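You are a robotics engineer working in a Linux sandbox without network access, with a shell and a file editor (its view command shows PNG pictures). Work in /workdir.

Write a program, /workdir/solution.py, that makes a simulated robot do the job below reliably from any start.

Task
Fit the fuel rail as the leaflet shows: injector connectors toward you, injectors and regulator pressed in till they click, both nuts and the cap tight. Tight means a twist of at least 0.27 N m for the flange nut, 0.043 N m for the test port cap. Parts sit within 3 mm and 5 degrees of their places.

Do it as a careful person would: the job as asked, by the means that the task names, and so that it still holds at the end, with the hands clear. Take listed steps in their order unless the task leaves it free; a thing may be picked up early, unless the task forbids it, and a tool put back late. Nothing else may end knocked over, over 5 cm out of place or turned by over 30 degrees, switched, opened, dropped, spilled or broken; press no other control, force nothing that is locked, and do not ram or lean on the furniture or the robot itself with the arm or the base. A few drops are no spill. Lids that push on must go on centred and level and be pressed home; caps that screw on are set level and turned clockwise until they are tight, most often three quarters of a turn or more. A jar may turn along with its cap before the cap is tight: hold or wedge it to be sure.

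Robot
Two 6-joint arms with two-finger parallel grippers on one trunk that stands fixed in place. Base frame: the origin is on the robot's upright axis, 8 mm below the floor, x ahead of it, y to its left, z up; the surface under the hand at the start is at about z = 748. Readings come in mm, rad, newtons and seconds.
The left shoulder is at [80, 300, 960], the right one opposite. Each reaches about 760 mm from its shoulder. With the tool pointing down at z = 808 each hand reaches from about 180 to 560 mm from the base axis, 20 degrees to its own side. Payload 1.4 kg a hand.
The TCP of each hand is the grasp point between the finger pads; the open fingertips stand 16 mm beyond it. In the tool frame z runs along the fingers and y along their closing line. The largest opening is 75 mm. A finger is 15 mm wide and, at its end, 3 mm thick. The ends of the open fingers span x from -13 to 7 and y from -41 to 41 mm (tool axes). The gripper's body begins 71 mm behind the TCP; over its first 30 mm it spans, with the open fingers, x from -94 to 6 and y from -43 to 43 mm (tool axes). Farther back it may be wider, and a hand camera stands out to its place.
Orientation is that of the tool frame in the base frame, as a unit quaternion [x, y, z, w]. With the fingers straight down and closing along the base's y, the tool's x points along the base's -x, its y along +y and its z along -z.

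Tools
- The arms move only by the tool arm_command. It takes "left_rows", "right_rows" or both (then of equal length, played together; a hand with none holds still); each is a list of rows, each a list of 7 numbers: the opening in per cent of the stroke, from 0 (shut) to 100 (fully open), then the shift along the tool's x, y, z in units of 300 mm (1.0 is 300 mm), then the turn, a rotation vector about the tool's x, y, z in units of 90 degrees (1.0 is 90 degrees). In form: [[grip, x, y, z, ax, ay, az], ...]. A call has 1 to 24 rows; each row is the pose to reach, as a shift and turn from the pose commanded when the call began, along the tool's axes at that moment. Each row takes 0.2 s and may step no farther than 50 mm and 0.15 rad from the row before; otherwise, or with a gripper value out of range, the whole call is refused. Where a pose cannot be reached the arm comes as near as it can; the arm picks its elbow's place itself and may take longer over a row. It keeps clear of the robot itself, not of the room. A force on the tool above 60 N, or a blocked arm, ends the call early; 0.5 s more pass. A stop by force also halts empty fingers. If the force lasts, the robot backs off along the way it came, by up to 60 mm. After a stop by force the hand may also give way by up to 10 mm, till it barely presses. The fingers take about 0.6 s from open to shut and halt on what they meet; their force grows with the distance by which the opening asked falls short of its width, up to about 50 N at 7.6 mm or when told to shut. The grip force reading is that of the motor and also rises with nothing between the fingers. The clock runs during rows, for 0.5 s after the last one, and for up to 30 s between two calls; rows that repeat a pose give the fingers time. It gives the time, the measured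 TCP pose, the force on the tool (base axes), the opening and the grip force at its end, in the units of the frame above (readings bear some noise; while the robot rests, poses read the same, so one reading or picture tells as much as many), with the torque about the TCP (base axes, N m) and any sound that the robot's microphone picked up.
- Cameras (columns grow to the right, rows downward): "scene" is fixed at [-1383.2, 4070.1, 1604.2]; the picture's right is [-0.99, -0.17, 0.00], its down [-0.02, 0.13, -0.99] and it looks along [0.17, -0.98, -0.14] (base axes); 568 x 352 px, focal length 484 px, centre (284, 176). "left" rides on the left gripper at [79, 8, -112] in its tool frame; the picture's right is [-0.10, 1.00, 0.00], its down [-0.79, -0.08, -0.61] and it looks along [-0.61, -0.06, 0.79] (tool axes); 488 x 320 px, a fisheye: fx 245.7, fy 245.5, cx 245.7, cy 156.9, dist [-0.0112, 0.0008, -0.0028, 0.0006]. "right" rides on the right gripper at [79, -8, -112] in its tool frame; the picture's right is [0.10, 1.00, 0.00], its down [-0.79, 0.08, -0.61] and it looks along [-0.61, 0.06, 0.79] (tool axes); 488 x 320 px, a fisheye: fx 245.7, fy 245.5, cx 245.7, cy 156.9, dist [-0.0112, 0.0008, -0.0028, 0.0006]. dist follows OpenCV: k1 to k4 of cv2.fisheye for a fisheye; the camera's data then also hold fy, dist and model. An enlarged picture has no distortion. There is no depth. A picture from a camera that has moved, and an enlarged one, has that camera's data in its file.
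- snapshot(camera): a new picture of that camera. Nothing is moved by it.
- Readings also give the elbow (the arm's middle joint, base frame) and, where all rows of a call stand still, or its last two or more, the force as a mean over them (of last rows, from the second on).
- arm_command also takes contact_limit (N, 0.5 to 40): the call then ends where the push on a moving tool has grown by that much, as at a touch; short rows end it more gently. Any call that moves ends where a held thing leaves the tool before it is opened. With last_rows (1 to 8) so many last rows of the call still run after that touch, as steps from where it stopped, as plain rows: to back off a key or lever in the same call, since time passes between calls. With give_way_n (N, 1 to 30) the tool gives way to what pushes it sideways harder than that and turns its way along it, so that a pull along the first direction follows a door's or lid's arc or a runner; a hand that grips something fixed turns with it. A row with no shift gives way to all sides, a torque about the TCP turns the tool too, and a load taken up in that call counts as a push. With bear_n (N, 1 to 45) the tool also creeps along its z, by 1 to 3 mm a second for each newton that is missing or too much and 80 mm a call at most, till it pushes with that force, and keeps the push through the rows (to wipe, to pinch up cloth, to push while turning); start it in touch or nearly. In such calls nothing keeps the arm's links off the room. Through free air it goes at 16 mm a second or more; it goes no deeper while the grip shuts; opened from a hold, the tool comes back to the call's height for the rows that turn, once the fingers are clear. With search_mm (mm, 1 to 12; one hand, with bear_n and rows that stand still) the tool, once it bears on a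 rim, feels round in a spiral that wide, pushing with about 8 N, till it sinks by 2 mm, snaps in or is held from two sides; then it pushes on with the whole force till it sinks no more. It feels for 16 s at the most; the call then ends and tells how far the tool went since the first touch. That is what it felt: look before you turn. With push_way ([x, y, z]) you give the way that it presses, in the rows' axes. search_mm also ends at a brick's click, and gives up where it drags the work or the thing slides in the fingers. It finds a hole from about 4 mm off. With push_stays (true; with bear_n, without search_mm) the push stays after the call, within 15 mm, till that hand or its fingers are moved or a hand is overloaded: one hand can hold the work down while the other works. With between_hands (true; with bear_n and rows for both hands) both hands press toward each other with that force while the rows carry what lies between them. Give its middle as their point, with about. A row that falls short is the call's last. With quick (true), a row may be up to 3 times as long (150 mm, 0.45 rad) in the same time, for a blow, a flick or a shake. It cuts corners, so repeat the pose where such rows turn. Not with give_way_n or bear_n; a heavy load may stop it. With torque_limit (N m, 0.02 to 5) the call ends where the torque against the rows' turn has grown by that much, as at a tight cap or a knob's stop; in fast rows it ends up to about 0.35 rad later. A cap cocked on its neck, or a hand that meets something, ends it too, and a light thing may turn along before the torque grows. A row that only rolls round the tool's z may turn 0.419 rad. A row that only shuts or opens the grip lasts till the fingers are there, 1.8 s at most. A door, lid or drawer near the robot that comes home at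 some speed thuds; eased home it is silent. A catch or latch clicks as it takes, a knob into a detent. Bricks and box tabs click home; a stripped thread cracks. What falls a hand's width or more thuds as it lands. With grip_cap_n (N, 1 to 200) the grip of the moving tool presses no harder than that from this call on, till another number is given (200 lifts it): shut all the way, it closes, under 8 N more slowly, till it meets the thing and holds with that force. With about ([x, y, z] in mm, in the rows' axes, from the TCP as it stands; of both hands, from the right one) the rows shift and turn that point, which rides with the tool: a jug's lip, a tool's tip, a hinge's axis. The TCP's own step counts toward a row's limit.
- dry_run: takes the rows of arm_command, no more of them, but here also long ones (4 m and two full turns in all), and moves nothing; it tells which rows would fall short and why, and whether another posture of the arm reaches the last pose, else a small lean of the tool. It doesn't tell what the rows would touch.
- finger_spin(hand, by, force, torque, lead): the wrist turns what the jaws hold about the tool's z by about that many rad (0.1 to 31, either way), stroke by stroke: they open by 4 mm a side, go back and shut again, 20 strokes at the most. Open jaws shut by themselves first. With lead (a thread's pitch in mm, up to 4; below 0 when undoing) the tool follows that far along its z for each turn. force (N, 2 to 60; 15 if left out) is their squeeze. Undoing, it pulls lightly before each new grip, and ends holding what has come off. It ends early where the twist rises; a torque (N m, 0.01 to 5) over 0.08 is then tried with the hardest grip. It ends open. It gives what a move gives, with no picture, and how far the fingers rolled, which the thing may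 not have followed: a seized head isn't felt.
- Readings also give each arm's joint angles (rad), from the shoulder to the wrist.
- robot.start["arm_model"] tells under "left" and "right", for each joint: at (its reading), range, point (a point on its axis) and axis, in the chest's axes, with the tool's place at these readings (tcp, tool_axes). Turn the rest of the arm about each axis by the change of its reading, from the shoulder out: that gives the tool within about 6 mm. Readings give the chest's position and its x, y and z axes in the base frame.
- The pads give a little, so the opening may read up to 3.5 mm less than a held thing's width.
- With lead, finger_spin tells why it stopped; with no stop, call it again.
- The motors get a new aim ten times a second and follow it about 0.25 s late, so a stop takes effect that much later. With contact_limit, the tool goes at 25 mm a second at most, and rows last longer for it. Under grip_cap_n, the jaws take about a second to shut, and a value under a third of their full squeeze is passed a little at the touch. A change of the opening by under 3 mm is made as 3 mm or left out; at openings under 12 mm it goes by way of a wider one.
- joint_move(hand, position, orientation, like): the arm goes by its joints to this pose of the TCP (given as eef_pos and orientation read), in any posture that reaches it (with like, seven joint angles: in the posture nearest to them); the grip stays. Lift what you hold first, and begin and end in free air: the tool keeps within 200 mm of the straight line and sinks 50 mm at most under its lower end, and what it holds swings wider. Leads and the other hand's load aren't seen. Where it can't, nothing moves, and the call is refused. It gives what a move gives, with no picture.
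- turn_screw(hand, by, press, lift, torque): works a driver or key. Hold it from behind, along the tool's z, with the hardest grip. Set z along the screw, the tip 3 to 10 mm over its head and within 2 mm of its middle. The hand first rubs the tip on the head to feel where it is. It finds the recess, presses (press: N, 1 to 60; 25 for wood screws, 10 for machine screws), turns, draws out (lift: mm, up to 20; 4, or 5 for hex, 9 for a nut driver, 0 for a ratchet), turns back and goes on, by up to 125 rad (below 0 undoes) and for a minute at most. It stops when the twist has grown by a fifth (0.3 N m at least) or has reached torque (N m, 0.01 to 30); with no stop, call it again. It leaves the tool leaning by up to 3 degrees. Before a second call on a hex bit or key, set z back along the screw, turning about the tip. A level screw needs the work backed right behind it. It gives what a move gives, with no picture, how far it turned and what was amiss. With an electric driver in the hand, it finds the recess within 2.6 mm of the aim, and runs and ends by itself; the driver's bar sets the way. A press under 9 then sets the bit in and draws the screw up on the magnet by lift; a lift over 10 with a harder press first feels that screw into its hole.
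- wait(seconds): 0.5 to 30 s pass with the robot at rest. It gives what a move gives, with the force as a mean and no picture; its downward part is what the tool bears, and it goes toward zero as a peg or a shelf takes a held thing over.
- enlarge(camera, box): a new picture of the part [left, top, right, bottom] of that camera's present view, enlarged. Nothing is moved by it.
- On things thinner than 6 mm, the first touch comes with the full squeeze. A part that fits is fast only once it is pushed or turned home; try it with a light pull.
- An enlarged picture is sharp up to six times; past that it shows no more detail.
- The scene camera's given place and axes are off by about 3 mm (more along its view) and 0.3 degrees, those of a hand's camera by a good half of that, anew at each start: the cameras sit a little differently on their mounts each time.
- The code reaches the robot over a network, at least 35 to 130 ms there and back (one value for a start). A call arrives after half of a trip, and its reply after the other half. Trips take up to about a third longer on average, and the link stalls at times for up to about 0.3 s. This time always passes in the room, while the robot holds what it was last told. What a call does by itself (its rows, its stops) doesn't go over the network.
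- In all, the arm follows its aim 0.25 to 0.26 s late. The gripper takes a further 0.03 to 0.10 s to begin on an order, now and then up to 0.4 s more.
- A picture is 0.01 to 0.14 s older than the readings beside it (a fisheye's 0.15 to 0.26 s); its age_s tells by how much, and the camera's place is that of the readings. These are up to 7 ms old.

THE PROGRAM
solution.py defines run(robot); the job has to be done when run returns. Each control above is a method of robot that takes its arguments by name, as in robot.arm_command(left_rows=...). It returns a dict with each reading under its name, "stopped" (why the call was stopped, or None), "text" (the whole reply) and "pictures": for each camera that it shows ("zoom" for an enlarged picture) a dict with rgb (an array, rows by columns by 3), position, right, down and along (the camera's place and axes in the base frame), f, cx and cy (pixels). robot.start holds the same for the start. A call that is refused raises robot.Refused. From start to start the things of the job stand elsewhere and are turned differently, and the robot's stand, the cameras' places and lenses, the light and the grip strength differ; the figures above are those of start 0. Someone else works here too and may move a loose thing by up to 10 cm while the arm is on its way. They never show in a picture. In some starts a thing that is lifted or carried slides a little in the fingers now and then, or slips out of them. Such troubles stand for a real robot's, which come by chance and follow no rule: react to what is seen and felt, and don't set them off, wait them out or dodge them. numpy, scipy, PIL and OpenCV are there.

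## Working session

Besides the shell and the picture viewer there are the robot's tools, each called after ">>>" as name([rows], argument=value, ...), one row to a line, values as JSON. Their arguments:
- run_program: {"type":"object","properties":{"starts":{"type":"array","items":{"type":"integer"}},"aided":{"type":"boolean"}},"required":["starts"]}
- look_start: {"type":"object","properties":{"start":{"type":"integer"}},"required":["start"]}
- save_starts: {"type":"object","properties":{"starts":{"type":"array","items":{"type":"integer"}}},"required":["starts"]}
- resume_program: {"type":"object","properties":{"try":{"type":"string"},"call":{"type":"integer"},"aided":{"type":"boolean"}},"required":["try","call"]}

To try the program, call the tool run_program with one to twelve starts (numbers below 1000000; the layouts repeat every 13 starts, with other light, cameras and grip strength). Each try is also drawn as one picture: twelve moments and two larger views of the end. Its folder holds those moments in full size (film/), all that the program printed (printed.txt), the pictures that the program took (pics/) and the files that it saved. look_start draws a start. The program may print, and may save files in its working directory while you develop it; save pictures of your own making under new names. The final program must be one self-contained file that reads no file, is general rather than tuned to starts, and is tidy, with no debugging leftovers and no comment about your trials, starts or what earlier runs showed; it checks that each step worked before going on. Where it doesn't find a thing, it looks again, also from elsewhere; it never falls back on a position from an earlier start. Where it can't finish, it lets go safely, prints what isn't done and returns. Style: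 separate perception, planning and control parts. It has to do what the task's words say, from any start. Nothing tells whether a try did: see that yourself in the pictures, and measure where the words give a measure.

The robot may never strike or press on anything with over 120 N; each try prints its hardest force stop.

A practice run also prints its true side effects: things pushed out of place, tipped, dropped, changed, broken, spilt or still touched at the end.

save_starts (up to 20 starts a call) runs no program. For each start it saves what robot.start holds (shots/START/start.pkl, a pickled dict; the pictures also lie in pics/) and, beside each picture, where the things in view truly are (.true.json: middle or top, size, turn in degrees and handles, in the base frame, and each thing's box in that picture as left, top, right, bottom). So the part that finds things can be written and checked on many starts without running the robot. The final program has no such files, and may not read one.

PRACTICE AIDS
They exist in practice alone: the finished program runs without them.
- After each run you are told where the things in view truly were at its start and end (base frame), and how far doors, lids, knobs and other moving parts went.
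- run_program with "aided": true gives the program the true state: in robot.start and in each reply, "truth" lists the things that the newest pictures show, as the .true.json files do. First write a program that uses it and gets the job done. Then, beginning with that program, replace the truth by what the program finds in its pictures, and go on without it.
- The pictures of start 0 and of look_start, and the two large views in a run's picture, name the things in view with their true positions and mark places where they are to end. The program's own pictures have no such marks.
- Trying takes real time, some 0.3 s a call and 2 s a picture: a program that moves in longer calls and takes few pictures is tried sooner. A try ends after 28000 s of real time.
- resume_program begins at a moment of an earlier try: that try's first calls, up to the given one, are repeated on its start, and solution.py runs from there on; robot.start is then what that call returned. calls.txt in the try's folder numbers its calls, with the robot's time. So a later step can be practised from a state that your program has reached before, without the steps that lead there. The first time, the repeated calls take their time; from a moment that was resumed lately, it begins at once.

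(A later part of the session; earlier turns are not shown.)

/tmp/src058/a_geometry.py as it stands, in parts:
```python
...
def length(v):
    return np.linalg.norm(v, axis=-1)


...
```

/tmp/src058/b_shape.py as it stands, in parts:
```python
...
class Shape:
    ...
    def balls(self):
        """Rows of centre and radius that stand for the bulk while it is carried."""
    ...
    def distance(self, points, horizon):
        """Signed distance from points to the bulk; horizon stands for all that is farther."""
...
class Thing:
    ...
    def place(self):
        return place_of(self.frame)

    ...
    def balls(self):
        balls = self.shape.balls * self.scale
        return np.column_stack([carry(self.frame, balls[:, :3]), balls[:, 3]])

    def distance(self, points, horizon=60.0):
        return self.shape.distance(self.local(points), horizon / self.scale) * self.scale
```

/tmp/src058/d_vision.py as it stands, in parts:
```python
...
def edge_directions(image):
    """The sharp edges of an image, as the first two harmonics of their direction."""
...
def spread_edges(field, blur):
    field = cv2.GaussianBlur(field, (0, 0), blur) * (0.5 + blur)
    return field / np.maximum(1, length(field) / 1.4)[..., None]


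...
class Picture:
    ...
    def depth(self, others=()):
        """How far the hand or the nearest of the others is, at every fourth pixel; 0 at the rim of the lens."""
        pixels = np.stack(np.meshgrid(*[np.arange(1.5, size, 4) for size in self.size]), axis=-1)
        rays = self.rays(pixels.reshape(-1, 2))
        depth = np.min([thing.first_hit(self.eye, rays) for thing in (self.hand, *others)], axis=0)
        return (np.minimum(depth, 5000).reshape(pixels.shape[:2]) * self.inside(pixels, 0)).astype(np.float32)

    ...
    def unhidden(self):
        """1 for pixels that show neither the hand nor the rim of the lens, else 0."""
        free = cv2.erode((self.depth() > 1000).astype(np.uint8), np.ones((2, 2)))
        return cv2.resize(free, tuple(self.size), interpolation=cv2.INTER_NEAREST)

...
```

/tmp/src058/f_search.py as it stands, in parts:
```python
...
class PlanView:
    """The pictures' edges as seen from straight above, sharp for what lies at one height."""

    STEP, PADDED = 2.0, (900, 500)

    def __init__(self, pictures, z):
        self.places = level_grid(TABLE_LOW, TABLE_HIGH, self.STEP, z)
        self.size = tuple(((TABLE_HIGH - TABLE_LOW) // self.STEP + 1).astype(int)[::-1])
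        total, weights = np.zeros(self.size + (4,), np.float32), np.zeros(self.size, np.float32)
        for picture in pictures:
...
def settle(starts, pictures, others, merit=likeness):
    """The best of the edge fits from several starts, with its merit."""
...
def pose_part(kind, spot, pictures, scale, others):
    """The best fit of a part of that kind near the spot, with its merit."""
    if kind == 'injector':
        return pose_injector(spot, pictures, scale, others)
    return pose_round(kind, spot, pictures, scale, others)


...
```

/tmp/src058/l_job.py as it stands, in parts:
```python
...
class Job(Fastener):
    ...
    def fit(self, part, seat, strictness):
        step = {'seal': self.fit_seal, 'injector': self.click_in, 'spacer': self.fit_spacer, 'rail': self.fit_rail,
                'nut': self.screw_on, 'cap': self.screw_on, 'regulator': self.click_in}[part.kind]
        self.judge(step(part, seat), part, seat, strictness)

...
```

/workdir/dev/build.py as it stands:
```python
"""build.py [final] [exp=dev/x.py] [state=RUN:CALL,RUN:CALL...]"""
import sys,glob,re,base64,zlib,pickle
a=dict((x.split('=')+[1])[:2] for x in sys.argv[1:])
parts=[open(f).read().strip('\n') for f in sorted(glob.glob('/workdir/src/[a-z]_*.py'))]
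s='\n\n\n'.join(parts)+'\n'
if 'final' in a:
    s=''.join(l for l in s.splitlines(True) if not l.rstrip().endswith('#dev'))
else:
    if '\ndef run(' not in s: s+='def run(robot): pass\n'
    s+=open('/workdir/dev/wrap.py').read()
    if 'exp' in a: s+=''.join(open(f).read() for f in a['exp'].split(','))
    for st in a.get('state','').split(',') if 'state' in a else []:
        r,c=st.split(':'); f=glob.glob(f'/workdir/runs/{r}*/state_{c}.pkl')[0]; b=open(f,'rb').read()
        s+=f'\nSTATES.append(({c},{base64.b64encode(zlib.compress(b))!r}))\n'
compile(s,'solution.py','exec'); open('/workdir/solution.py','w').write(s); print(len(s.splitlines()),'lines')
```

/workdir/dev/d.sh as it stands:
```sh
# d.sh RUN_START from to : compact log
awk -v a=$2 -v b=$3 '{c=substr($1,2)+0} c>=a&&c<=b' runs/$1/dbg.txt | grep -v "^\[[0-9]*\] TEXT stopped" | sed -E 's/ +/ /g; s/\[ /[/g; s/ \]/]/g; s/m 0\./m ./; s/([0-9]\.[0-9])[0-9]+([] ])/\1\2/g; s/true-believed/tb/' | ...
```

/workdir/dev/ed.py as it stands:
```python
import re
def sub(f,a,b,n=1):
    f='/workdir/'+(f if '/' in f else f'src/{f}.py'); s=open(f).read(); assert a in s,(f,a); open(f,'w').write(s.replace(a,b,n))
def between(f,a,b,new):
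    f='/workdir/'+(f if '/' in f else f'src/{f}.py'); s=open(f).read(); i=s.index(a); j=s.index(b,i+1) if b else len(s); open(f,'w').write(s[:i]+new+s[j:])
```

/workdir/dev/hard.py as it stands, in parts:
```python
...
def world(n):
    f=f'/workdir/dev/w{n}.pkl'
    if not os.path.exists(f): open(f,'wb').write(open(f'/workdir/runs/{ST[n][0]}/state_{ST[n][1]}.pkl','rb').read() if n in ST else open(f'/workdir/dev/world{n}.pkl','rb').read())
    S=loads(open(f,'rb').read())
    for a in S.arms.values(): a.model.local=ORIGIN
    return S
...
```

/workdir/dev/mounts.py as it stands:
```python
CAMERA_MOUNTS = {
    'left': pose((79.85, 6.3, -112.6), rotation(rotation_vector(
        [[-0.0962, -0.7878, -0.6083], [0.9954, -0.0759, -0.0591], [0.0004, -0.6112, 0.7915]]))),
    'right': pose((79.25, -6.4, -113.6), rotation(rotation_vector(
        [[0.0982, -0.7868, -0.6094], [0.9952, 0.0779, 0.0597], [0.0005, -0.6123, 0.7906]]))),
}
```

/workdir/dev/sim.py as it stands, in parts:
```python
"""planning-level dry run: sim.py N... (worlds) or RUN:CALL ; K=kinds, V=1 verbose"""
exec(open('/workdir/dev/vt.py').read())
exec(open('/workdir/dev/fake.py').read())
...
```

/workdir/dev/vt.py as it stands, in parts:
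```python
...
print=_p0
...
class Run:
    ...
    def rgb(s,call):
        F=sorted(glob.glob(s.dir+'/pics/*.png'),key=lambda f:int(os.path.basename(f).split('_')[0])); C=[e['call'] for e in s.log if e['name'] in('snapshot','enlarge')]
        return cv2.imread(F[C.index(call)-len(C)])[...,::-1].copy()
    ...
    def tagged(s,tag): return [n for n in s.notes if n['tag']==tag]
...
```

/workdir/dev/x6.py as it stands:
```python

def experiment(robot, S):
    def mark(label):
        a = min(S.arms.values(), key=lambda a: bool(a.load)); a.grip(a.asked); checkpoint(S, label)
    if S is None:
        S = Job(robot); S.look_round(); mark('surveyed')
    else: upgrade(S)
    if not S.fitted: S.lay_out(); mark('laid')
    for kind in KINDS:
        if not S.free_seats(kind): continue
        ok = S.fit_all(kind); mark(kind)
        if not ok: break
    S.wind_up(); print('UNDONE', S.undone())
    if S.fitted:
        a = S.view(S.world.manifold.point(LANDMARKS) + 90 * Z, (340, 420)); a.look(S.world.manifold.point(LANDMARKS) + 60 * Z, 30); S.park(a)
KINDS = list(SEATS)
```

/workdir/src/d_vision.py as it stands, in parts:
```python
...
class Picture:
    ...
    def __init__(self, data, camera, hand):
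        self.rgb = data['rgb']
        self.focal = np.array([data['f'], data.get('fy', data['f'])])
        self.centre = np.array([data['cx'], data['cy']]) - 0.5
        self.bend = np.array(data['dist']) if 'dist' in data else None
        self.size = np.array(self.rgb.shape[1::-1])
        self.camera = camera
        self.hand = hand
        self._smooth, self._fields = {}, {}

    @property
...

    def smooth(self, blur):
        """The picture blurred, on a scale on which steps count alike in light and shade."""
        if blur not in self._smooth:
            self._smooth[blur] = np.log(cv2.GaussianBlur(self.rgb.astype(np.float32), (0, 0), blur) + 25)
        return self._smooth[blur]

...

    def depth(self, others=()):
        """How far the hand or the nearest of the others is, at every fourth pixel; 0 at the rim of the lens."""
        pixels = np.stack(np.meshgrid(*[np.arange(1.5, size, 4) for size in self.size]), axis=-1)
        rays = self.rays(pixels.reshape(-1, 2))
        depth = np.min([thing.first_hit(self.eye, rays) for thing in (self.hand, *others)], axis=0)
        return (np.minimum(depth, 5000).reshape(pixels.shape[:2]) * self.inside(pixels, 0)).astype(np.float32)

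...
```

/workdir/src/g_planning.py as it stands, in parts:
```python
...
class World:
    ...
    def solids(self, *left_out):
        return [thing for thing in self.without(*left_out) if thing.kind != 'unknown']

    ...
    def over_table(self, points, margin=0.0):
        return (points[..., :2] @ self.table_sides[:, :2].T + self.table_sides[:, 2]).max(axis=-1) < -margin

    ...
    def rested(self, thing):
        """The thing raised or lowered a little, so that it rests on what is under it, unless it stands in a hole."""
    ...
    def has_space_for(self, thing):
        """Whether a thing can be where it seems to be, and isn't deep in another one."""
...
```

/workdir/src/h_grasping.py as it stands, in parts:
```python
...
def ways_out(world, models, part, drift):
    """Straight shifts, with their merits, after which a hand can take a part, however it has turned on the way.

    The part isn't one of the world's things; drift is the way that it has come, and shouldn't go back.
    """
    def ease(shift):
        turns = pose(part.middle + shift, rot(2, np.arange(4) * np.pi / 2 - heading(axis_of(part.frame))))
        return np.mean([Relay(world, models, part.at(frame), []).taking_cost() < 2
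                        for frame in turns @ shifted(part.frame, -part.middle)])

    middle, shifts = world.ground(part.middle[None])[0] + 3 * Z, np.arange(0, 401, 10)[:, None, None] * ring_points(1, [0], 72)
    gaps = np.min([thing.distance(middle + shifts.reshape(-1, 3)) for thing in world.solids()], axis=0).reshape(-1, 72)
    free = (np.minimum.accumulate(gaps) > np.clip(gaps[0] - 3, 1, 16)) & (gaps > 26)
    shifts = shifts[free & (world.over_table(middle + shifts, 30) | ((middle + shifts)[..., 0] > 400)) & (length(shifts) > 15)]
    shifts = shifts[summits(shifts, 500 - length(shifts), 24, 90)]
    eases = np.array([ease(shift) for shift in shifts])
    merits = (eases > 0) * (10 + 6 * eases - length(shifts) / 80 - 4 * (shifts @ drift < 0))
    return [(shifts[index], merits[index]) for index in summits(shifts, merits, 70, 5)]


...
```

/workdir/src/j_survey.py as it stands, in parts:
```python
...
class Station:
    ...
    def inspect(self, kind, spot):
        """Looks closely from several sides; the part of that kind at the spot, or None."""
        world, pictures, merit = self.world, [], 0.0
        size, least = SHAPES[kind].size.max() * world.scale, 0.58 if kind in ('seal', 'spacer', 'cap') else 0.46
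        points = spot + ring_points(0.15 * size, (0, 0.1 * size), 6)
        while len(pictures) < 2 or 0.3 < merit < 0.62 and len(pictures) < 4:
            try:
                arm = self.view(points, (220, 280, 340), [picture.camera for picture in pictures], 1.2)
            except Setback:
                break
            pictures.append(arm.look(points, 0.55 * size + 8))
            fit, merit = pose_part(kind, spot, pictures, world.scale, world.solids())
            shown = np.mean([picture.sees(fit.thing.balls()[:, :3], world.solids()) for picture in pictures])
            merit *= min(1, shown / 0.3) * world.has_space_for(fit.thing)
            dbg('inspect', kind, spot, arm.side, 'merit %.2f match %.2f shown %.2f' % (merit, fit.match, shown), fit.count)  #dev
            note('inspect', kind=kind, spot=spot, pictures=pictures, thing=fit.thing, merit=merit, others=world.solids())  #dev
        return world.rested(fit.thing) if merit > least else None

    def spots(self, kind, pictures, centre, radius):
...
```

View /workdir/pics/a.png

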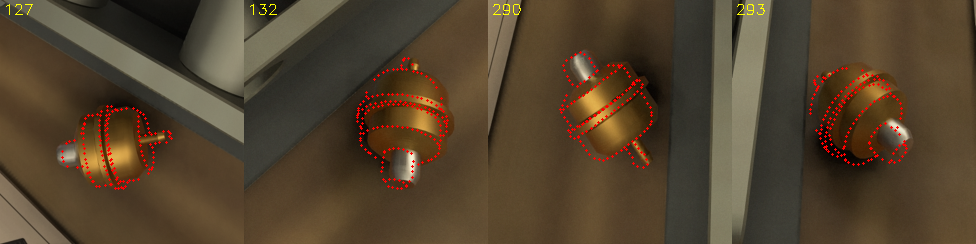

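```bash
cd /workdir; sed -n '/^def pose_round/,/^def /p' src/f_search.py; cat > /tmp/t2.py <<'EOF'
exec(open('/workdir/dev/vt.py').read())
import itertools
for d in sorted(glob.glob('/workdir/runs/05[568]_*/log.pkl')):
    r=d.split('/')[-2]
    txt=open(d.replace('log.pkl','dbg.txt')).read()
    rows=re.findall(r'\[(\d+)\] inspect (\w+) (\[.*?\]) \w+ merit ([\d.]+)',txt)
    bad=[(a,b) for a,b in zip(rows,rows[1:]) if a[2]==b[2] and float(a[3])>.55 and float(b[3])<.5]
    if not bad: continue
    R=Run(r); N={n['call']:n for n in R.tagged('inspect')}
    for a,b in bad[:3]:
        n0,n=N[int(a[0])],N[int(b[0])]
        for p in n['pictures']: p.rgb=R.rgb(p.call)
        t=n0['thing']
        f,m=pose_part(t.kind,t.middle,n['pictures'],t.scale,n['others']); f2,m2=settle([t],n['pictures'],n['others'])
        print(r,a[0],t.kind,len(n['pictures']),a[3],b[3],'respot %.2f settle %.2f'%(m,m2),t.middle-n['spot'])
EOF
python3 /tmp/t2.py
```

```text
def pose_round(kind, spot, pictures, scale, others):
    """The turned part whose middle is near the spot, however it lies."""
    ticks = np.arange(-6, 7, 3.0)
    shifts = np.stack(np.meshgrid(ticks, ticks, ticks), axis=-1).reshape(-1, 3)
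    tilts = {'regulator': (0, 55, 75, 90, 105, 125, 180), 'seal': (0, 90), 'spacer': (0, 90)}.get(kind, (0, 90, 180))
    starts = []
    for axes in attitudes(tilts, 20):
        guess = make(kind, pose(spot, axes) @ pose(-SHAPES[kind].middle * scale), scale)
        scores = sweep(guess, pictures, guess.place + shifts, 2, tile=1e4, samples=40)
        starts.append((scores.max(), guess.at(shifted(guess.frame, shifts[scores.argmax()]))))
    starts.sort(key=lambda start: -start[0])
    return settle([start for _, start in starts[:6]], pictures, others)


def pose_part(kind, spot, pictures, scale, others):
055_start69 398 seal 2 0.62 0.00 respot 0.55 settle 0.54 [ 0.86 -4.89  5.19]
055_start69 776 seal 3 0.61 0.00 respot 0.48 settle 0.48 [-3.95 -0.98  3.27]
055_start72 335 seal 2 0.73 0.00 respot 0.69 settle 0.69 [-0.52  1.46 -4.24]
055_start72 720 seal 2 0.75 0.00 respot 0.59 settle 0.35 [-12.05 -14.92  21.56]
055_start72 757 seal 4 0.58 0.00 respot 0.53 settle 0.53 [ 0.54  0.6  -3.4 ]
056_start82 176 injector 2 0.78 0.00 respot 0.72 settle 0.72 [ 4.04 -8.22 -1.19]
056_start85 120 injector 2 0.89 0.00 respot 0.83 settle 0.80 [-8.95 -0.81 -6.13]
056_start85 187 injector 2 0.87 0.00 respot 0.82 settle 0.78 [-8.69 -0.07 -6.19]
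056_start85 315 regulator 2 0.70 0.45 respot 0.45 settle 0.45 [ 4.1  -3.41 -3.98]
056_start86 150 injector 2 0.86 0.00 respot 0.52 settle 0.47 [-6.59 -3.   -4.44]
056_start86 176 injector 2 0.86 0.27 respot 0.28 settle 0.41 [  3.96   7.77 -27.78]
058_start92 1044 cap 3 0.56 0.48 respot 0.56 settle 0.58 [-1.78 -5.76  7.06]
058_start92 1083 cap 2 0.71 0.40 respot 0.39 settle 0.48 [ 4.73  0.4  -4.7 ]
058_start92 1128 cap 4 0.60 0.00 respot 0.57 settle 0.56 [ 5.32  0.39 -6.84]
058_start97 127 regulator 2 0.73 0.00 respot 0.76 settle 0.76 [12.47  5.38 10.02]
```

```bash
cd /workdir; cat > /tmp/e5.py <<'EOF'
exec(open('/workdir/dev/ed.py').read())
sub('j_survey', '''others=world.solids())  #dev
        return world.rested''', '''others=world.solids())  #dev
            spot = fit.thing.middle if merit > 0.6 else spot
        return world.rested''')
EOF
python3 /tmp/e5.py; bash dev/d.sh 056_start85 100 200 | grep -E "inspect inj|missing" | sed -E 's/inspect injector //; s/ (merit|match|shown)//g' | cut -c1-70 | tr '\n' ';'; python3 - <<'EOF'
import pickle
log,_=pickle.load(open('/workdir/runs/056_start85/log.pkl','rb'))
print({tuple(t['centre']) for e in log[:200] for t in e['reply'].get('truth') or [] if 'green' in t['name']})
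EOF
export OMP_NUM_THREADS=1 OPENBLAS_NUM_THREADS=1; nohup python3 -u dev/sim.py 0 1 2 3 6 10 > /tmp/s1.txt 2>&1 &
cd /workdir; OMP_NUM_THREADS=1 OPENBLAS_NUM_THREADS=1 nohup python3 -u dev/sim.py 4 5 7 8 9 11 12 > /tmp/s2.txt 2>&1 &
sleep 570
```

```text
[120] [529.0 186.9 753.9] left 0.8 0.8 1.0 295;[123] [529.0 186.9 753.9] left 0.0 0.7 0.9 576;[125] [389.1 386.7 756.9] left 0.8 0.7 1.0 303;[127] [389.1 386.7 756.9] left 0.7 0.7 1.0 664;[129] [489.3 374.7 753.9] left 0.8 0.7 1.0 325;[132] [489.3 374.7 753.9] left 0.7 0.7 1.0 666;[135] [650.0 179.0 750.9] left 0.7 0.7 1.0 350;[138] [650.0 179.0 750.9] left 0.7 0.7 1.0 702;[141] [480.5 369.3 765.9] left 0.0 0.8 0.0 105;[143] [480.5 369.3 765.9] left 0.0 0.7 0.0 244;[145] [638.7 174.7 759.9] left 0.0 0.7 0.0 110;[148] [638.7 174.7 759.9] left 0.0 0.7 0.0 252;[156] missing ['injector'] 31;[187] [529.0 186.9 753.9] left 0.8 0.8 1.0 316;[190] [529.0 186.9 753.9] left 0.0 0.7 0.9 593;[192] [390.6 391.7 765.9] left 0.0 0.7 0.0 214;[194] [390.6 391.7 765.9] left 0.0 0.6 0.0 292;[196] [638.7 174.7 759.9] left 0.0 0.7 0.0 142;[199] [638.7 174.7 759.9] left 0.0 0.7 0.0 279;{(495.0, 364.0, 750.0), (383.0, 385.0, 750.0), (658.0, 174.0, 750.0), (522.0, 185.0, 750.0)}
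```

```bash
sleep 200; cd /workdir; sed -E 's/sh\[[^]]*\]>\[[^]]*\]:/s/g; s/there is no way to bring the (\w+) to its place/noway/g; s/[LR]w[0-9]+@[-0-9,]+\([^)]*\)//g' /tmp/s1.txt /tmp/s2.txt | cut -c1-200
```

```text
0 seal F:inj[184  75  10] -26.5 w16/14 sn !noway s4.8 s4.3 s4.0 s4.5 s1.8 s-1.3 s1.3 !the injector cannot be pushed
0 injector 7.04:ly455,204 5.34:up520,84 5.03:ly381,184
0 277s 532 calls
1 seal F:inj[150  64  15] 1.7 w22/19 sn
1 injector 4.17:ly399,81 4.49:ly413,67
1 83s 470 calls
2 seal F:inj[153 -38  13] 4.52:
2 injector 4.68:boss 2.6 w17/10 sn !noway 4.08:boss 4.05:boss
2 regulator 4.46:ly392,-203
2 80s 445 calls
3 seal F:inj[ 86 182  16] 1.5 w22/2 sn
3 injector 2.8 w22/6 sn 4.63:ly338,3 4.51:ly338,3
3 108s 437 calls
6 seal F:reg[ 153 -114   19] 2.0 w40/23 sn
6 injector 6.01:ly404,-36 4.51:boss
6 53s 438 calls
10 injector 6.57:ly414,268 4.01:boss
10 43s 424 calls
4 seal F:inj[155 135  13] 2.1 w22/2 sn F:inj[140   4  15] -113.2 w17/31 sn !noway s3.7 s4.0 s4.3 s4.4
4 injector 2.8 w22/2 sn !noway 4.21:up520,-154 4.22:boss 4.01:ly435,274
4 regulator 5.50:ly379,-13
4 210s 517 calls
5 seal F:reg[  40 -254   19] 3.0 w34/0 sn F:inj[151  65  10] -119.5 w16/29 sn !noway s3.2 s-0.9 !the injector cannot be pushed F:inj[140 183  16] 2.1 w14/11 sn
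5 injector 7.17:ly570,216 4.47:boss 5.00:boss 2.9 w22/0 sn 6.39:ly417,204 4.96:boss 4.18:boss
5 rail 4.45:R(10/0>10/0)up405,-92
5 nut span97
5 286s 530 calls
7 seal F:inj[158 196  10] 2.8 w22/5 sn F:reg[ 171 -133   21] 0.5 w40/20 sn
7 injector 5.77:ly492,221 4.13:boss 4.04:boss
7 51s 440 calls
8 seal F:inj[143  -8  14] -3.3 w14/0 sn !noway s4.7 s4.8 s4.8
8 injector 6.64:ly451,120 5.50:ly385,137 6.32:ly416,155
8 125s 485 calls
9 injector 5.35:ly462,300 5.96:ly404,-157 4.12:boss
9 57s 436 calls
11 injector 4.92:up520,136 5.01:up520,136 6.55:ly500,348
```

```bash
cd /workdir; cat > /tmp/t2.py <<'EOF'
exec(open('/workdir/dev/vt.py').read())
R=Run('056_start85'); N={n['call']:n for n in R.tagged('inspect')}
for c in (120,123,190):
    n=N[c]; t=n['thing']; b=t.balls()
    print(c,t.middle,t.place,[(o.kind,round(float((o.distance(b[:,:3])-b[:,3]).min()),1)) for o in n['others'] if (o.distance(b[:,:3])-b[:,3]).min()<5], (b[:,2]-b[:,3]).min()-n['others'][0].place[2], n['others'][0].place[2])
EOF
python3 /tmp/t2.py; bash dev/d.sh 056_start85 200 262 | grep -E "inspect inj|missing" | sed -E 's/inspect injector //; s/ (merit|match|shown)//g' | cut -c1-70 | tr '\n' ';'
```

```text
120 [520.06 186.12 747.78] [484.8  174.16 751.31] [('manifold', -0.6), ('seal block', 2.7)] -8.268739873471873 742.9115205120429
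123 [520.75 186.77 746.63] [485.47 174.85 750.01] [('manifold', -0.2), ('seal block', 2.2)] -9.436684415754144 742.9115205120429
190 [520.59 187.38 746.59] [485.32 175.5  750.23] [('manifold', 0.4), ('seal block', 1.6)] -9.54777365996415 742.9115205120429
[202] [480.5 369.3 765.9] left 0.0 0.8 0.0 161;[204] [480.5 369.3 765.9] left 0.0 0.2 0.1 486;[204] missing ['injector'] 41;[236] [529.0 186.9 753.9] right 0.8 0.8 1.0 359;[239] [529.0 186.9 753.9] right 0.7 0.7 1.0 684;[239] missing [] 51;
```

```bash
cd /workdir; cat > /tmp/e6.py <<'EOF'
exec(open('/workdir/dev/ed.py').read())
sub('j_survey', "world.has_space_for(fit.thing)", "world.has_space_for(world.rested(fit.thing))")
sub('h_grasping', '''    shifts = shifts[free & (world.over_table(middle + shifts, 30) | ((middle + shifts)[..., 0] > 400)) & (length(shifts) > 15)]
''', '''    off_edge = world.over_table(middle + shifts, 15) | ((middle + shifts)[..., 0] > 350)
    shifts = shifts[free & off_edge & (length(shifts) > 15)]
''')
EOF
python3 /tmp/e6.py; pkill -f sim.py; python3 dev/build.py exp=dev/x6.py; K=lay timeout 500 python3 dev/sim.py 8 | cut -c1-200
```

```text
3695 lines
8 seal F:inj[143  -8  14] -3.3 w14/0 sn !there is no way to bring the injector to its place sh[143  -8]>[  13 -159]:4.7 sh[149 -66]>[  11 -129]:4.8 sh[ 162 -123]>[  0 -60]:4.8
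8 76s 42 calls
```

>>> run_program(starts=[87,89,94,95,99,100,101,102,103,104,105,109], aided=true)

```text
start 87: the program ran to its end; ended at 3913 s after 1359 calls; force stops 0; side effects: none; picture: runs/059_start87/film.png
truly, at the start (base frame, mm): injector seal middle [334.0, 389.0, 765.0], turned -104.0 degrees; injector seal middle [389.0, 375.0, 765.0], turned -104.0 degrees; injector seal middle [444.0, 362.0, 765.0], turned -104.0 degrees; injector seal middle [498.0, 348.0, 765.0], turned -104.0 degrees; fuel rail middle [358.0, 47.0, 757.0], turned -83.0 degrees; rail spacer middle [445.0, -245.0, 766.0], turned -84.0 degrees; rail spacer middle [501.0, -240.0, 766.0], turned -84.0 degrees; green injector middle [291.0, 459.0, 744.0], turned -170.0 degrees; green injector middle [613.0, 210.0, 744.0], turned -24.0 degrees; green injector middle [480.0, 237.0, 745.0], turned 85.0 degrees; green injector middle [357.0, 495.0, 744.0], turned 124.0 degrees; flange nut middle [451.0, -305.0, 758.0], turned -84.0 degrees; flange nut middle [507.0, -300.0, 758.0], turned -84.0 degrees; pressure regulator middle [583.0, -163.0, 752.0], turned -61.0 degrees; test port cap middle [568.0, -293.0, 761.0], turned -84.0 degrees; nut driver middle [464.0, -421.0, 804.0], turned -109.0 degrees
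truly, at the end (base frame, mm): injector seal middle [463.0, 153.0, 802.0], turned -25.0 degrees; injector seal middle [471.0, 73.0, 802.0], turned -55.0 degrees; injector seal middle [486.0, -87.0, 802.0], turned -159.0 degrees; injector seal middle [478.0, -7.0, 802.0], turned -131.0 degrees; fuel rail middle [493.0, 45.0, 868.0], turned -85.0 degrees; rail spacer middle [505.0, 116.0, 848.0], turned -57.0 degrees; rail spacer middle [521.0, -43.0, 848.0], turned -26.0 degrees; green injector middle [455.0, 151.0, 825.0], turned -82.0 degrees; green injector middle [470.0, -8.0, 825.0], turned -84.0 degrees; green injector middle [478.0, -87.0, 825.0], turned -85.0 degrees; green injector middle [463.0, 72.0, 825.0], turned -83.0 degrees; flange nut middle [506.0, 116.0, 867.0], turned -97.0 degrees; flange nut middle [521.0, -43.0, 867.0], turned -85.0 degrees; pressure regulator middle [488.0, -108.0, 903.0], turned 41.0 degrees; test port cap middle [462.0, 173.0, 889.0], turned -101.0 degrees; nut driver middle [464.0, -421.0, 804.0], turned -109.0 degrees
UNDONE []

start 89: the program ran to its end; ended at 3004 s after 1167 calls; force stops 0; side effects: none; picture: runs/059_start89/film.png
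truly, at the start (base frame, mm): injector seal middle [364.0, 364.0, 773.0], turned -89.0 degrees; injector seal middle [422.0, 365.0, 773.0], turned -89.0 degrees; injector seal middle [480.0, 366.0, 773.0], turned -89.0 degrees; injector seal middle [539.0, 368.0, 773.0], turned -89.0 degrees; fuel rail middle [409.0, 11.0, 764.0], turned -73.0 degrees; rail spacer middle [444.0, -248.0, 774.0], turned -92.0 degrees; rail spacer middle [502.0, -251.0, 774.0], turned -92.0 degrees; green injector middle [474.0, 254.0, 752.0], turned 59.0 degrees; green injector middle [634.0, 367.0, 752.0], turned -137.0 degrees; flange nut middle [441.0, -310.0, 765.0], turned -92.0 degrees; flange nut middle [499.0, -313.0, 765.0], turned -92.0 degrees; pressure regulator middle [596.0, -147.0, 768.0], turned 142.0 degrees; test port cap middle [562.0, -315.0, 769.0], turned -92.0 degrees; rail parts block middle [530.0, -283.0, 756.0], turned -92.0 degrees; nut driver middle [622.0, -448.0, 813.0], turned -58.0 degrees; nut driver stand middle [622.0, -448.0, 759.0], turned -58.0 degrees
truly, at the end (base frame, mm): injector seal middle [522.0, 137.0, 811.0], turned 4.0 degrees; injector seal middle [538.0, -110.0, 811.0], turned -116.0 degrees; injector seal middle [527.0, 54.0, 811.0], turned -134.0 degrees; injector seal middle [533.0, -28.0, 811.0], turned -132.0 degrees; fuel rail middle [550.0, 25.0, 879.0], turned -86.0 degrees; rail spacer middle [566.0, 99.0, 858.0], turned -71.0 degrees; rail spacer middle [575.0, -67.0, 858.0], turned -71.0 degrees; green injector middle [514.0, 137.0, 835.0], turned -89.0 degrees; green injector middle [519.0, 54.0, 835.0], turned -84.0 degrees; green injector middle [530.0, -111.0, 835.0], turned -85.0 degrees; green injector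 middle [525.0, -28.0, 835.0], turned -86.0 degrees; flange nut middle [565.0, 98.0, 878.0], turned -176.0 degrees; flange nut middle [576.0, -66.0, 878.0], turned -179.0 degrees; pressure regulator middle [540.0, -132.0, 915.0], turned -70.0 degrees; test port cap middle [521.0, 159.0, 901.0], turned 57.0 degrees; injector block middle [452.0, 333.0, 755.0], turned -89.0 degrees
UNDONE []

start 94: the simulator could not run this start; take another

start 95: the program ran to its end; ended at 4029 s after 1495 calls; force stops 0; side effects: none; picture: runs/059_start95/film.png
truly, at the start (base frame, mm): injector seal middle [388.0, 308.0, 780.0], turned -90.0 degrees; injector seal middle [452.0, 308.0, 780.0], turned -90.0 degrees; injector seal middle [516.0, 309.0, 780.0], turned -90.0 degrees; injector seal middle [581.0, 309.0, 780.0], turned -90.0 degrees; fuel rail middle [409.0, -25.0, 770.0], turned -91.0 degrees; rail spacer middle [393.0, -276.0, 780.0], turned -90.0 degrees; rail spacer middle [457.0, -275.0, 780.0], turned -90.0 degrees; green injector middle [320.0, 211.0, 756.0], turned 154.0 degrees; green injector middle [491.0, 403.0, 756.0], turned -37.0 degrees; green injector middle [708.0, -19.0, 756.0], turned 178.0 degrees; flange nut middle [394.0, -344.0, 771.0], turned -90.0 degrees; flange nut middle [458.0, -343.0, 771.0], turned -90.0 degrees; pressure regulator middle [580.0, -206.0, 774.0], turned -41.0 degrees; test port cap middle [527.0, -343.0, 775.0], turned -90.0 degrees; rail parts block middle [489.0, -309.0, 760.0], turned -90.0 degrees; nut driver middle [462.0, -475.0, 823.0], turned -104.0 degrees
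truly, at the end (base frame, mm): injector seal middle [521.0, -155.0, 821.0], turned -120.0 degrees; injector seal middle [518.0, 118.0, 822.0], turned 1.0 degrees; injector seal middle [520.0, -64.0, 821.0], turned -105.0 degrees; injector seal middle [520.0, 26.0, 821.0], turned -119.0 degrees; fuel rail middle [542.0, -8.0, 897.0], turned -90.0 degrees; green injector middle [512.0, -155.0, 847.0], turned -89.0 degrees; green injector middle [511.0, -64.0, 847.0], turned -90.0 degrees; green injector middle [510.0, 118.0, 847.0], turned -92.0 degrees; green injector middle [511.0, 27.0, 847.0], turned -89.0 degrees; flange nut middle [565.0, -109.0, 896.0], turned -77.0 degrees; flange nut middle [564.0, 73.0, 896.0], turned -105.0 degrees; pressure regulator middle [520.0, -180.0, 936.0], turned -163.0 degrees; test port cap middle [519.0, 141.0, 920.0], turned 95.0 degrees; nut driver middle [460.0, -475.0, 823.0], turned -105.0 degrees; nut driver stand middle [460.0, -475.0, 764.0], turned -104.0 degrees; rail parts block middle [489.0, -309.0, 760.0], turned -90.0 degrees
UNDONE []

start 99: the program ran to its end; ended at 3297 s after 1267 calls; force stops 0; side effects: none; picture: runs/059_start99/film.png
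truly, at the start (base frame, mm): injector seal middle [392.0, 172.0, 771.0], turned -92.0 degrees; injector seal middle [449.0, 171.0, 771.0], turned -92.0 degrees; injector seal middle [506.0, 169.0, 771.0], turned -92.0 degrees; injector seal middle [563.0, 168.0, 771.0], turned -92.0 degrees; fuel rail middle [374.0, -123.0, 762.0], turned -100.0 degrees; rail spacer middle [349.0, -365.0, 771.0], turned -93.0 degrees; rail spacer middle [406.0, -368.0, 771.0], turned -93.0 degrees; green injector middle [601.0, 47.0, 750.0], turned 103.0 degrees; green injector middle [432.0, 259.0, 750.0], turned 162.0 degrees; green injector middle [635.0, 229.0, 750.0], turned 110.0 degrees; flange nut middle [346.0, -426.0, 763.0], turned -93.0 degrees; flange nut middle [403.0, -428.0, 763.0], turned -93.0 degrees; pressure regulator middle [467.0, -374.0, 774.0], turned -93.0 degrees; test port cap middle [465.0, -431.0, 767.0], turned -93.0 degrees; rail parts block middle [433.0, -399.0, 754.0], turned -93.0 degrees; injector block middle [476.0, 137.0, 753.0], turned -92.0 degrees
truly, at the end (base frame, mm): injector seal middle [502.0, -276.0, 808.0], turned -121.0 degrees; injector seal middle [505.0, -195.0, 808.0], turned -122.0 degrees; injector seal middle [506.0, -114.0, 808.0], turned -137.0 degrees; injector seal middle [509.0, -34.0, 808.0], turned -88.0 degrees; fuel rail middle [525.0, -144.0, 875.0], turned -92.0 degrees; rail spacer middle [547.0, -74.0, 854.0], turned -123.0 degrees; green injector middle [496.0, -195.0, 831.0], turned -90.0 degrees; green injector middle [494.0, -275.0, 831.0], turned -91.0 degrees; green injector middle [501.0, -33.0, 831.0], turned -92.0 degrees; green injector middle [499.0, -113.0, 831.0], turned -97.0 degrees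; flange nut middle [543.0, -236.0, 874.0], turned 77.0 degrees; flange nut middle [547.0, -75.0, 874.0], turned 104.0 degrees; pressure regulator middle [501.0, -296.0, 909.0], turned -95.0 degrees; test port cap middle [509.0, -11.0, 896.0], turned -21.0 degrees; rail parts block middle [433.0, -399.0, 754.0], turned -93.0 degrees; nut driver middle [594.0, -583.0, 810.0], turned -79.0 degrees
UNDONE []

start 100: the simulator could not run this start; take another

start 101: the simulator could not run this start; take another

start 102: the program ran to its end; ended at 3043 s after 1205 calls; force stops 0; side effects: none; picture: runs/059_start102/film.png
truly, at the start (base frame, mm): injector seal middle [364.0, 364.0, 773.0], turned -89.0 degrees; injector seal middle [422.0, 365.0, 773.0], turned -89.0 degrees; injector seal middle [480.0, 366.0, 773.0], turned -89.0 degrees; injector seal middle [539.0, 368.0, 773.0], turned -89.0 degrees; fuel rail middle [409.0, 11.0, 764.0], turned -73.0 degrees; rail spacer middle [444.0, -248.0, 774.0], turned -92.0 degrees; rail spacer middle [502.0, -251.0, 774.0], turned -92.0 degrees; green injector middle [478.0, 252.0, 752.0], turned 58.0 degrees; green injector middle [632.0, 367.0, 752.0], turned -139.0 degrees; flange nut middle [441.0, -310.0, 765.0], turned -92.0 degrees; flange nut middle [499.0, -313.0, 765.0], turned -92.0 degrees; pressure regulator middle [596.0, -147.0, 768.0], turned 142.0 degrees; test port cap middle [562.0, -315.0, 769.0], turned -92.0 degrees; injector block middle [452.0, 332.0, 755.0], turned -89.0 degrees; rail parts block middle [530.0, -283.0, 756.0], turned -92.0 degrees
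truly, at the end (base frame, mm): injector seal middle [522.0, 137.0, 811.0], turned -26.0 degrees; injector seal middle [538.0, -111.0, 811.0], turned -130.0 degrees; injector seal middle [527.0, 55.0, 811.0], turned -161.0 degrees; injector seal middle [533.0, -28.0, 811.0], turned -101.0 degrees; fuel rail middle [550.0, 25.0, 879.0], turned -86.0 degrees; rail spacer middle [564.0, 98.0, 858.0], turned -86.0 degrees; rail spacer middle [576.0, -66.0, 858.0], turned -86.0 degrees; green injector middle [514.0, 136.0, 835.0], turned -84.0 degrees; green injector middle [519.0, 54.0, 835.0], turned -85.0 degrees; green injector middle [530.0, -111.0, 835.0], turned -88.0 degrees; green injector middle [525.0, -28.0, 835.0], turned -87.0 degrees; flange nut middle [565.0, 98.0, 878.0], turned 107.0 degrees; flange nut middle [576.0, -66.0, 878.0], turned 170.0 degrees; pressure regulator middle [540.0, -132.0, 915.0], turned -116.0 degrees; test port cap middle [521.0, 158.0, 901.0], turned 57.0 degrees; injector block middle [452.0, 332.0, 755.0], turned -89.0 degrees
UNDONE []

start 103: the simulator could not run this start; take another

start 104: the program ran to its end; ended at 4179 s after 1483 calls; force stops 0; side effects: none; picture: runs/059_start104/film.png
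truly, at the start (base frame, mm): injector seal middle [384.0, 270.0, 783.0], turned -88.0 degrees; injector seal middle [448.0, 273.0, 783.0], turned -88.0 degrees; injector seal middle [512.0, 275.0, 783.0], turned -88.0 degrees; injector seal middle [576.0, 277.0, 783.0], turned -88.0 degrees; fuel rail middle [411.0, -49.0, 773.0], turned -85.0 degrees; rail spacer middle [414.0, -302.0, 783.0], turned -87.0 degrees; rail spacer middle [478.0, -300.0, 783.0], turned -87.0 degrees; green injector middle [504.0, 385.0, 759.0], turned 48.0 degrees; green injector middle [663.0, 382.0, 759.0], turned 112.0 degrees; green injector middle [684.0, 214.0, 759.0], turned -57.0 degrees; flange nut middle [417.0, -371.0, 774.0], turned -87.0 degrees; flange nut middle [481.0, -368.0, 774.0], turned -87.0 degrees; pressure regulator middle [384.0, -466.0, 768.0], turned 94.0 degrees; test port cap middle [550.0, -365.0, 778.0], turned -87.0 degrees; injector block middle [482.0, 236.0, 763.0], turned -88.0 degrees; rail parts block middle [511.0, -332.0, 763.0], turned -87.0 degrees
truly, at the end (base frame, mm): injector seal middle [530.0, -188.0, 824.0], turned -148.0 degrees; injector seal middle [520.0, 85.0, 824.0], turned 47.0 degrees; injector seal middle [527.0, -98.0, 824.0], turned -28.0 degrees; injector seal middle [523.0, -7.0, 824.0], turned -57.0 degrees; fuel rail middle [547.0, -41.0, 900.0], turned -88.0 degrees; green injector middle [521.0, -189.0, 850.0], turned -89.0 degrees; green injector middle [511.0, 83.0, 850.0], turned -86.0 degrees; green injector middle [518.0, -98.0, 850.0], turned -88.0 degrees; green injector middle [514.0, -7.0, 850.0], turned -89.0 degrees; flange nut middle [573.0, -141.0, 899.0], turned 97.0 degrees; flange nut middle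 [566.0, 40.0, 899.0], turned 104.0 degrees; pressure regulator middle [531.0, -213.0, 939.0], turned 155.0 degrees; test port cap middle [519.0, 107.0, 923.0], turned 118.0 degrees; nut driver middle [555.0, -496.0, 826.0], turned -66.0 degrees; rail parts block middle [511.0, -332.0, 763.0], turned -87.0 degrees; nut driver stand middle [554.0, -496.0, 767.0], turned -66.0 degrees
UNDONE []

start 105: the simulator could not run this start; take another

start 109: the simulator could not run this start; take another
```

```bash
cd /workdir; sed -n '/^class Run/,/^[a-zA-Z]/p' dev/vt.py | head -20; cat dev/build.py | head -30
```

```text
class Run:
    def __init__(s,n):
        s.dir=glob.glob(f'/workdir/runs/{n}'+('' if n.endswith('/') else '*'))[0]; s.log,N=pickle.load(open(s.dir+'/log.pkl','rb')); s.notes=[loads(b) for b in N]; s.by={e['call']:e for e in s.log}
    def rgb(s,call):
        F=sorted(glob.glob(s.dir+'/pics/*.png'),key=lambda f:int(os.path.basename(f).split('_')[0])); C=[e['call'] for e in s.log if e['name'] in('snapshot','enlarge')]
        return cv2.imread(F[C.index(call)-len(C)])[...,::-1].copy()
    def fill(s,p):
        if getattr(p,'call',None) is not None: p.rgb=s.rgb(p.call)
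        return p
    def tagged(s,tag): return [n for n in s.notes if n['tag']==tag]
    def state(s,c=None):
        C=sorted(int(re.findall(r'state_(\d+)',f)[0]) for f in glob.glob(s.dir+'/state_*'))
        return loads(open(f'{s.dir}/state_{C[-1] if c is None else c}.pkl','rb').read())
    def truth(s,upto=10**9):
        T=[]
        for e in s.log:
            if e['call']>upto: break
            for t in e['reply'].get('truth') or []:
                T=[u for u in T if not(u['name']==t['name'] and length(np.subtract(u['centre'],t['centre']))<8)]+[t]
        return T
"""build.py [final] [exp=dev/x.py] [state=RUN:CALL,RUN:CALL...]"""
import sys,glob,re,base64,zlib,pickle
a=dict((x.split('=')+[1])[:2] for x in sys.argv[1:])
parts=[open(f).read().strip('\n') for f in sorted(glob.glob('/workdir/src/[a-z]_*.py'))]
s='\n\n\n'.join(parts)+'\n'
if 'final' in a:
    s=''.join(l for l in s.splitlines(True) if not l.rstrip().endswith('#dev'))
else:
    if '\ndef run(' not in s: s+='def run(robot): pass\n'
    s+=open('/workdir/dev/wrap.py').read()
    if 'exp' in a: s+=''.join(open(f).read() for f in a['exp'].split(','))
    for st in a.get('state','').split(',') if 'state' in a else []:
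        r,c=st.split(':'); f=glob.glob(f'/workdir/runs/{r}*/state_{c}.pkl')[0]; b=open(f,'rb').read()
        s+=f'\nSTATES.append(({c},{base64.b64encode(zlib.compress(b))!r}))\n'
compile(s,'solution.py','exec'); open('/workdir/solution.py','w').write(s); print(len(s.splitlines()),'lines')
```

```bash
cd /workdir; grep -n "edge_field\|\.smooth(\|\.tint(" src/*.py | grep -v "def " | cut -c1-170; sed -n '/^def edge_directions/,/^class Picture/p' src/d_vision.py; sed -n '/^class Sighting/,/^class Calibration/p' src/e_calibration.py | head -30; grep -n "class TopView\|^class " src/f_search.py
```

```text
src/d_vision.py:88:            self._fields[blur] = spread_edges(edge_directions(self.smooth(0.7)) * self.unhidden[..., None], blur)
src/d_vision.py:165:        colours = self.picture.sample(self.picture.smooth(0.7 * stride), grid)
src/d_vision.py:268:            field = picture.edge_field(float(np.clip(np.round(blur * per_mm), 1, 12)))
src/f_search.py:17:            image = picture.sample(picture.smooth(0.7), pixels).reshape(self.size + (3,))
src/f_search.py:120:        cv2.GaussianBlur(picture.tint(colour), (0, 0), 3), pixels))
src/f_search.py:127:        _, _, sizes, middles = cv2.connectedComponentsWithStats((picture.tint('green') > 0.5).astype(np.uint8))
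src/f_search.py:147:        tint = picture.sample(picture.tint(colour), (rim + pixels[:, None]) / 2).mean(axis=1)
src/f_search.py:148:        return tint * np.maximum(dot(picture.sample(picture.edge_field(1.5)[..., :2], rim), pattern), 0).sum(axis=1)
src/f_search.py:169:    tints = np.concatenate([picture.sample(picture.tint(colour), picture.project(points))[picture.sees(points, others)]
src/f_search.py:192:    pixels = 4 * np.argwhere(picture.tint('green')[::4, ::4] > 0.7)[:, ::-1]
src/f_search.py:220:                hidden |= (colour != 'green') & (picture.sample(picture.tint('green'), pixels) > 0.5)
src/f_search.py:221:                tint = np.where(hidden, 0.4, picture.sample(picture.tint(colour), pixels))
def edge_directions(image):
    """The sharp edges of an image, as the first two harmonics of their direction."""
    dx, dy = (cv2.Sobel(image, cv2.CV_32F, *order) / 8 for order in ((1, 0), (0, 1)))
    tensor = dot(dx, dx) - dot(dy, dy) + 2j * dot(dx, dy)
    slope = np.sqrt(np.abs(tensor)).astype(np.float32)
    crest = np.maximum(slope - cv2.GaussianBlur(slope, (0, 0), 2), 0)
    strength = crest ** 2 / (crest ** 2 + 0.012 ** 2)
    phase = tensor / (np.abs(tensor) + 1e-12)
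    return np.dstack([part(phase ** k) * strength for k in (1, 2) for part in (np.real, np.imag)]).astype(np.float32)


def spread_edges(field, blur):
    field = cv2.GaussianBlur(field, (0, 0), blur) * (0.5 + blur)
    return field / np.maximum(1, length(field) / 1.4)[..., None]


def edge_pattern(run):
    """Weights for edge_directions that pick out edges which run this way."""
    phase = -np.exp(2j * heading(run))
    return np.stack([0.6 * phase.real, 0.6 * phase.imag, 0.4 * (phase ** 2).real, 0.4 * (phase ** 2).imag], axis=-1)


class Picture:
4:class PlanView:
```

```bash
cd /workdir; cat > /tmp/e7.py <<'EOF'
exec(open('/workdir/dev/ed.py').read())
sub('d_vision', "        self._smooth, self._fields = {}, {}\n", "")
between('d_vision', "    def smooth(self, blur):", "    def depth(self", '''    @lru_cache(maxsize=12)
    def smooth(self, blur):
        """The picture blurred, on a scale on which steps count alike in light and shade."""
        return np.log(cv2.GaussianBlur(self.rgb.astype(np.float32), (0, 0), blur) + 25)

    @lru_cache(maxsize=5)
    def edge_field(self, blur):
        return spread_edges(edge_directions(self.smooth(0.7)) * self.unhidden[..., None], blur)

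    @lru_cache(maxsize=12)
    def tint(self, colour):
        """From 0 to 1, how clearly each pixel has the colour."""
        r, g, b = np.moveaxis(cv2.GaussianBlur(self.rgb.astype(np.float32), (0, 0), 0.7), -1, 0)
        excess = {'green': lambda: (g - np.maximum(r, 0.9 * b)) / (g + 15) - 0.14,
                  'red': lambda: (r - 1.5 * np.maximum(g, b)) / (r + 15) - 0.15,
                  'dark': lambda: 0.3 * (0.8 - np.maximum(r, g) / np.percentile(r, 70)),
                  'brass': lambda: (np.minimum(r, 1.25 * g) - 1.3 * b) / (r + 15),
                  'orange': lambda: (r - g - b) / (r + 15) - 0.06,
                  'blue': lambda: (b - np.maximum(g, 1.4 * r)) / (b + 15) - 0.14}[colour]()
        return np.clip(excess / 0.14, 0, 1)

''')
EOF
python3 /tmp/e7.py; D=7 OMP_NUM_THREADS=1 python3 dev/mem.py 059_start99 175
```

```text
base 76
imported 111
calls 174 100s end 239 ['VmHWM:\t  397896 kB\n']
(224, 388) attempt>recover>rake>attempt>shove
(221, 340) attempt>fetch>bring>deliver>plan
(213, 266) survey>find_standing>best_views>sees>first_hit
(213, 266) survey>find_standing>fit_edges>__init__>edge_points
(213, 266) survey>find_standing>fit_edges>__init__>sees
(213, 266) survey>find_standing>fit_edges
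(213, 266) survey>find_standing>fit_edges>peaks>strengths
(213, 266) survey>find_standing>fit_edges>peaks
(213, 266) survey>find_standing>fit_edges>__init__>length
(213, 266) survey>find_standing>fit_edges>__init__
(213, 266) survey>find_standing>fit_edges>__init__>point
(213, 266) survey>find_standing>fit_edges>__init__>inside
```

```bash
cd /workdir; grep -n "def distance" -A22 src/b_shape.py | head -50; grep -n "def first_hit" -A22 src/b_shape.py | head -32; sed -n 4,40p src/f_search.py
```

```text
158:    def distance(self, points, horizon):
159-        """Signed distance from points to the bulk; horizon stands for all that is farther."""
160-        nearest = np.full(len(points), float(horizon))
161-        rows = np.flatnonzero((np.abs(points - self.middle) < self.size / 2 + horizon).all(axis=1))
162-        if not len(rows):
163-            return nearest
164-        points, gaps = points[rows], nearest[rows]
165-        near = ((self.bounds[0] < points.max(axis=0) + horizon)
166-                & (self.bounds[1] > points.min(axis=0) - horizon)).all(axis=1)
167-        for box in self.boxes[near[:len(self.boxes)]]:
168-            x, y, z = (np.abs((points - box[:3]) @ box[6:].reshape(3, 3)) - box[3:6]).T
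169-            outside = np.sqrt(np.maximum(x, 0) ** 2 + np.maximum(y, 0) ** 2 + np.maximum(z, 0) ** 2)
170-            gaps = np.minimum(gaps, outside + np.minimum(np.maximum(np.maximum(x, y), z), 0))
171-        for rod in self.rods[near[len(self.boxes):]]:
172-            offset = points - rod[:3]
173-            along = offset @ rod[3:6]
174-            out = np.sqrt(np.maximum(np.einsum('ij,ij->i', offset, offset) - along ** 2, 0)) - rod[6]
175-            end = np.abs(along) - rod[7]
176-            outside = np.sqrt(np.maximum(out, 0) ** 2 + np.maximum(end, 0) ** 2)
177-            gaps = np.minimum(gaps, outside + np.minimum(np.maximum(out, end), 0))
178-        nearest[rows] = gaps
179-        return nearest
180-
--
216:    def distance(self, points, horizon=60.0):
217-        return self.shape.distance(self.local(points), horizon / self.scale) * self.scale
100:    def first_hit(self, eye, rays):
101-        """Distance along each ray from eye to the nearest surface."""
102-        nearest = np.full(len(rays), np.inf)
103-        if len(self.cones):
104-            origin, axis = self.cones[:, :3], self.cones[:, 3:6]
105-            r0, z0, r1, z1 = self.cones[:, 6:].T
106-            middle = origin + axis * (z0 + z1)[:, None] / 2 - eye
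107-            bound = np.maximum(r0, r1) ** 2 + (z1 - z0) ** 2 / 4
108-            ray, cone = np.nonzero(dot(middle, middle) - (rays @ middle.T) ** 2 < bound)
109-            start = (eye - origin)[cone]
110-            height, climb = dot(start, axis[cone]), dot(rays[ray], axis[cone])
111-            slope = ((r1 - r0) / (z1 - z0))[cone]
112-            radius = r0[cone] + slope * (height - z0[cone])
113-            a = 1 - climb ** 2 * (1 + slope ** 2)
114-            b = dot(start, rays[ray]) - climb * (height + slope * radius)
115-            c = dot(start, start) - height ** 2 - radius ** 2
116-            root = b * b - a * c
117-            a = np.where(np.abs(a) < 1e-12, 1e-12, a)
118-            for sign in (-1, 1):
119-                t = (-b + sign * np.sqrt(np.abs(root))) / a
120-                z = height + t * climb
121-                hit = (root > 0) & (t > 0) & ((z - z0[cone]) * (z - z1[cone]) <= 0)
122-                np.minimum.at(nearest, ray[hit], t[hit])
--
209:    def first_hit(self, eye, rays):
210-        return self.shape.first_hit(self.local(eye), rays @ axes_of(self.frame)) * self.scale
211-
212-    def balls(self):
213-        balls = self.shape.balls * self.scale
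214-        return np.column_stack([carry(self.frame, balls[:, :3]), balls[:, 3]])
215-
216-    def distance(self, points, horizon=60.0):
class PlanView:
    """The pictures' edges as seen from straight above, sharp for what lies at one height."""

    STEP, PADDED = 2.0, (900, 500)

    def __init__(self, pictures, z):
        self.places = level_grid(TABLE_LOW, TABLE_HIGH, self.STEP, z)
        self.size = tuple(((TABLE_HIGH - TABLE_LOW) // self.STEP + 1).astype(int)[::-1])
        total, weights = np.zeros(self.size + (4,), np.float32), np.zeros(self.size, np.float32)
        for picture in pictures:
            pixels, sight = picture.project(self.places), picture.eye - self.places
            weight = picture.shows(pixels) * np.clip(sight[:, 2] * 300 ** 2 / length(sight) ** 3, 0, 1) ** 2
            weight = cv2.erode(weight.reshape(self.size).astype(np.float32), np.ones((3, 3)))
            image = picture.sample(picture.smooth(0.7), pixels).reshape(self.size + (3,))
            total += edge_directions(image) * weight[..., None]
            weights += weight
        self.field = spread_edges(total / (weights[..., None] + 0.02), 1.5)
        self.spectrum = fft.rfft2(self.field, self.PADDED, axes=(0, 1))

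    def matches(self, thing, height, yaws, allowed, count):
        """The thing at the places and yaws at which its level edges of that height match best."""
        edges = thing.shape.edges
        edges = edges[(np.abs(edges[:, 2] - height) < 1) & (np.abs(edges[:, 5]) < 0.01) & (edges[:, 8] == 0)]
        best, best_yaw = np.zeros(len(self.places)), np.zeros(len(self.places))
        for yaw in yaws:
            points, run = (part @ rot(2, yaw).T for part in (edges[:, :3] * thing.scale, edges[:, 3:6]))
            template = np.zeros(self.PADDED + (4,), np.float32)
            column, row = np.rint(-points[:, :2] / self.STEP).astype(int).T
            np.add.at(template, (row, column), edge_pattern(run) / len(edges))
            scores = fft.irfft2(np.einsum('ijk,ijk->ij', self.spectrum, fft.rfft2(template, axes=(0, 1))))
            scores = scores[:self.size[0], :self.size[1]].ravel()
            best_yaw[scores > best] = yaw
            best = np.maximum(best, scores)
        rows = np.argsort(-best)[:40000]
        rows = rows[allowed(self.places[rows])]
        return [thing.at(pose(self.places[i] - height * thing.scale * Z, rot(2, best_yaw[i])))
                for i in rows[summits(self.places[rows], best[rows], 12, count)]]
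```

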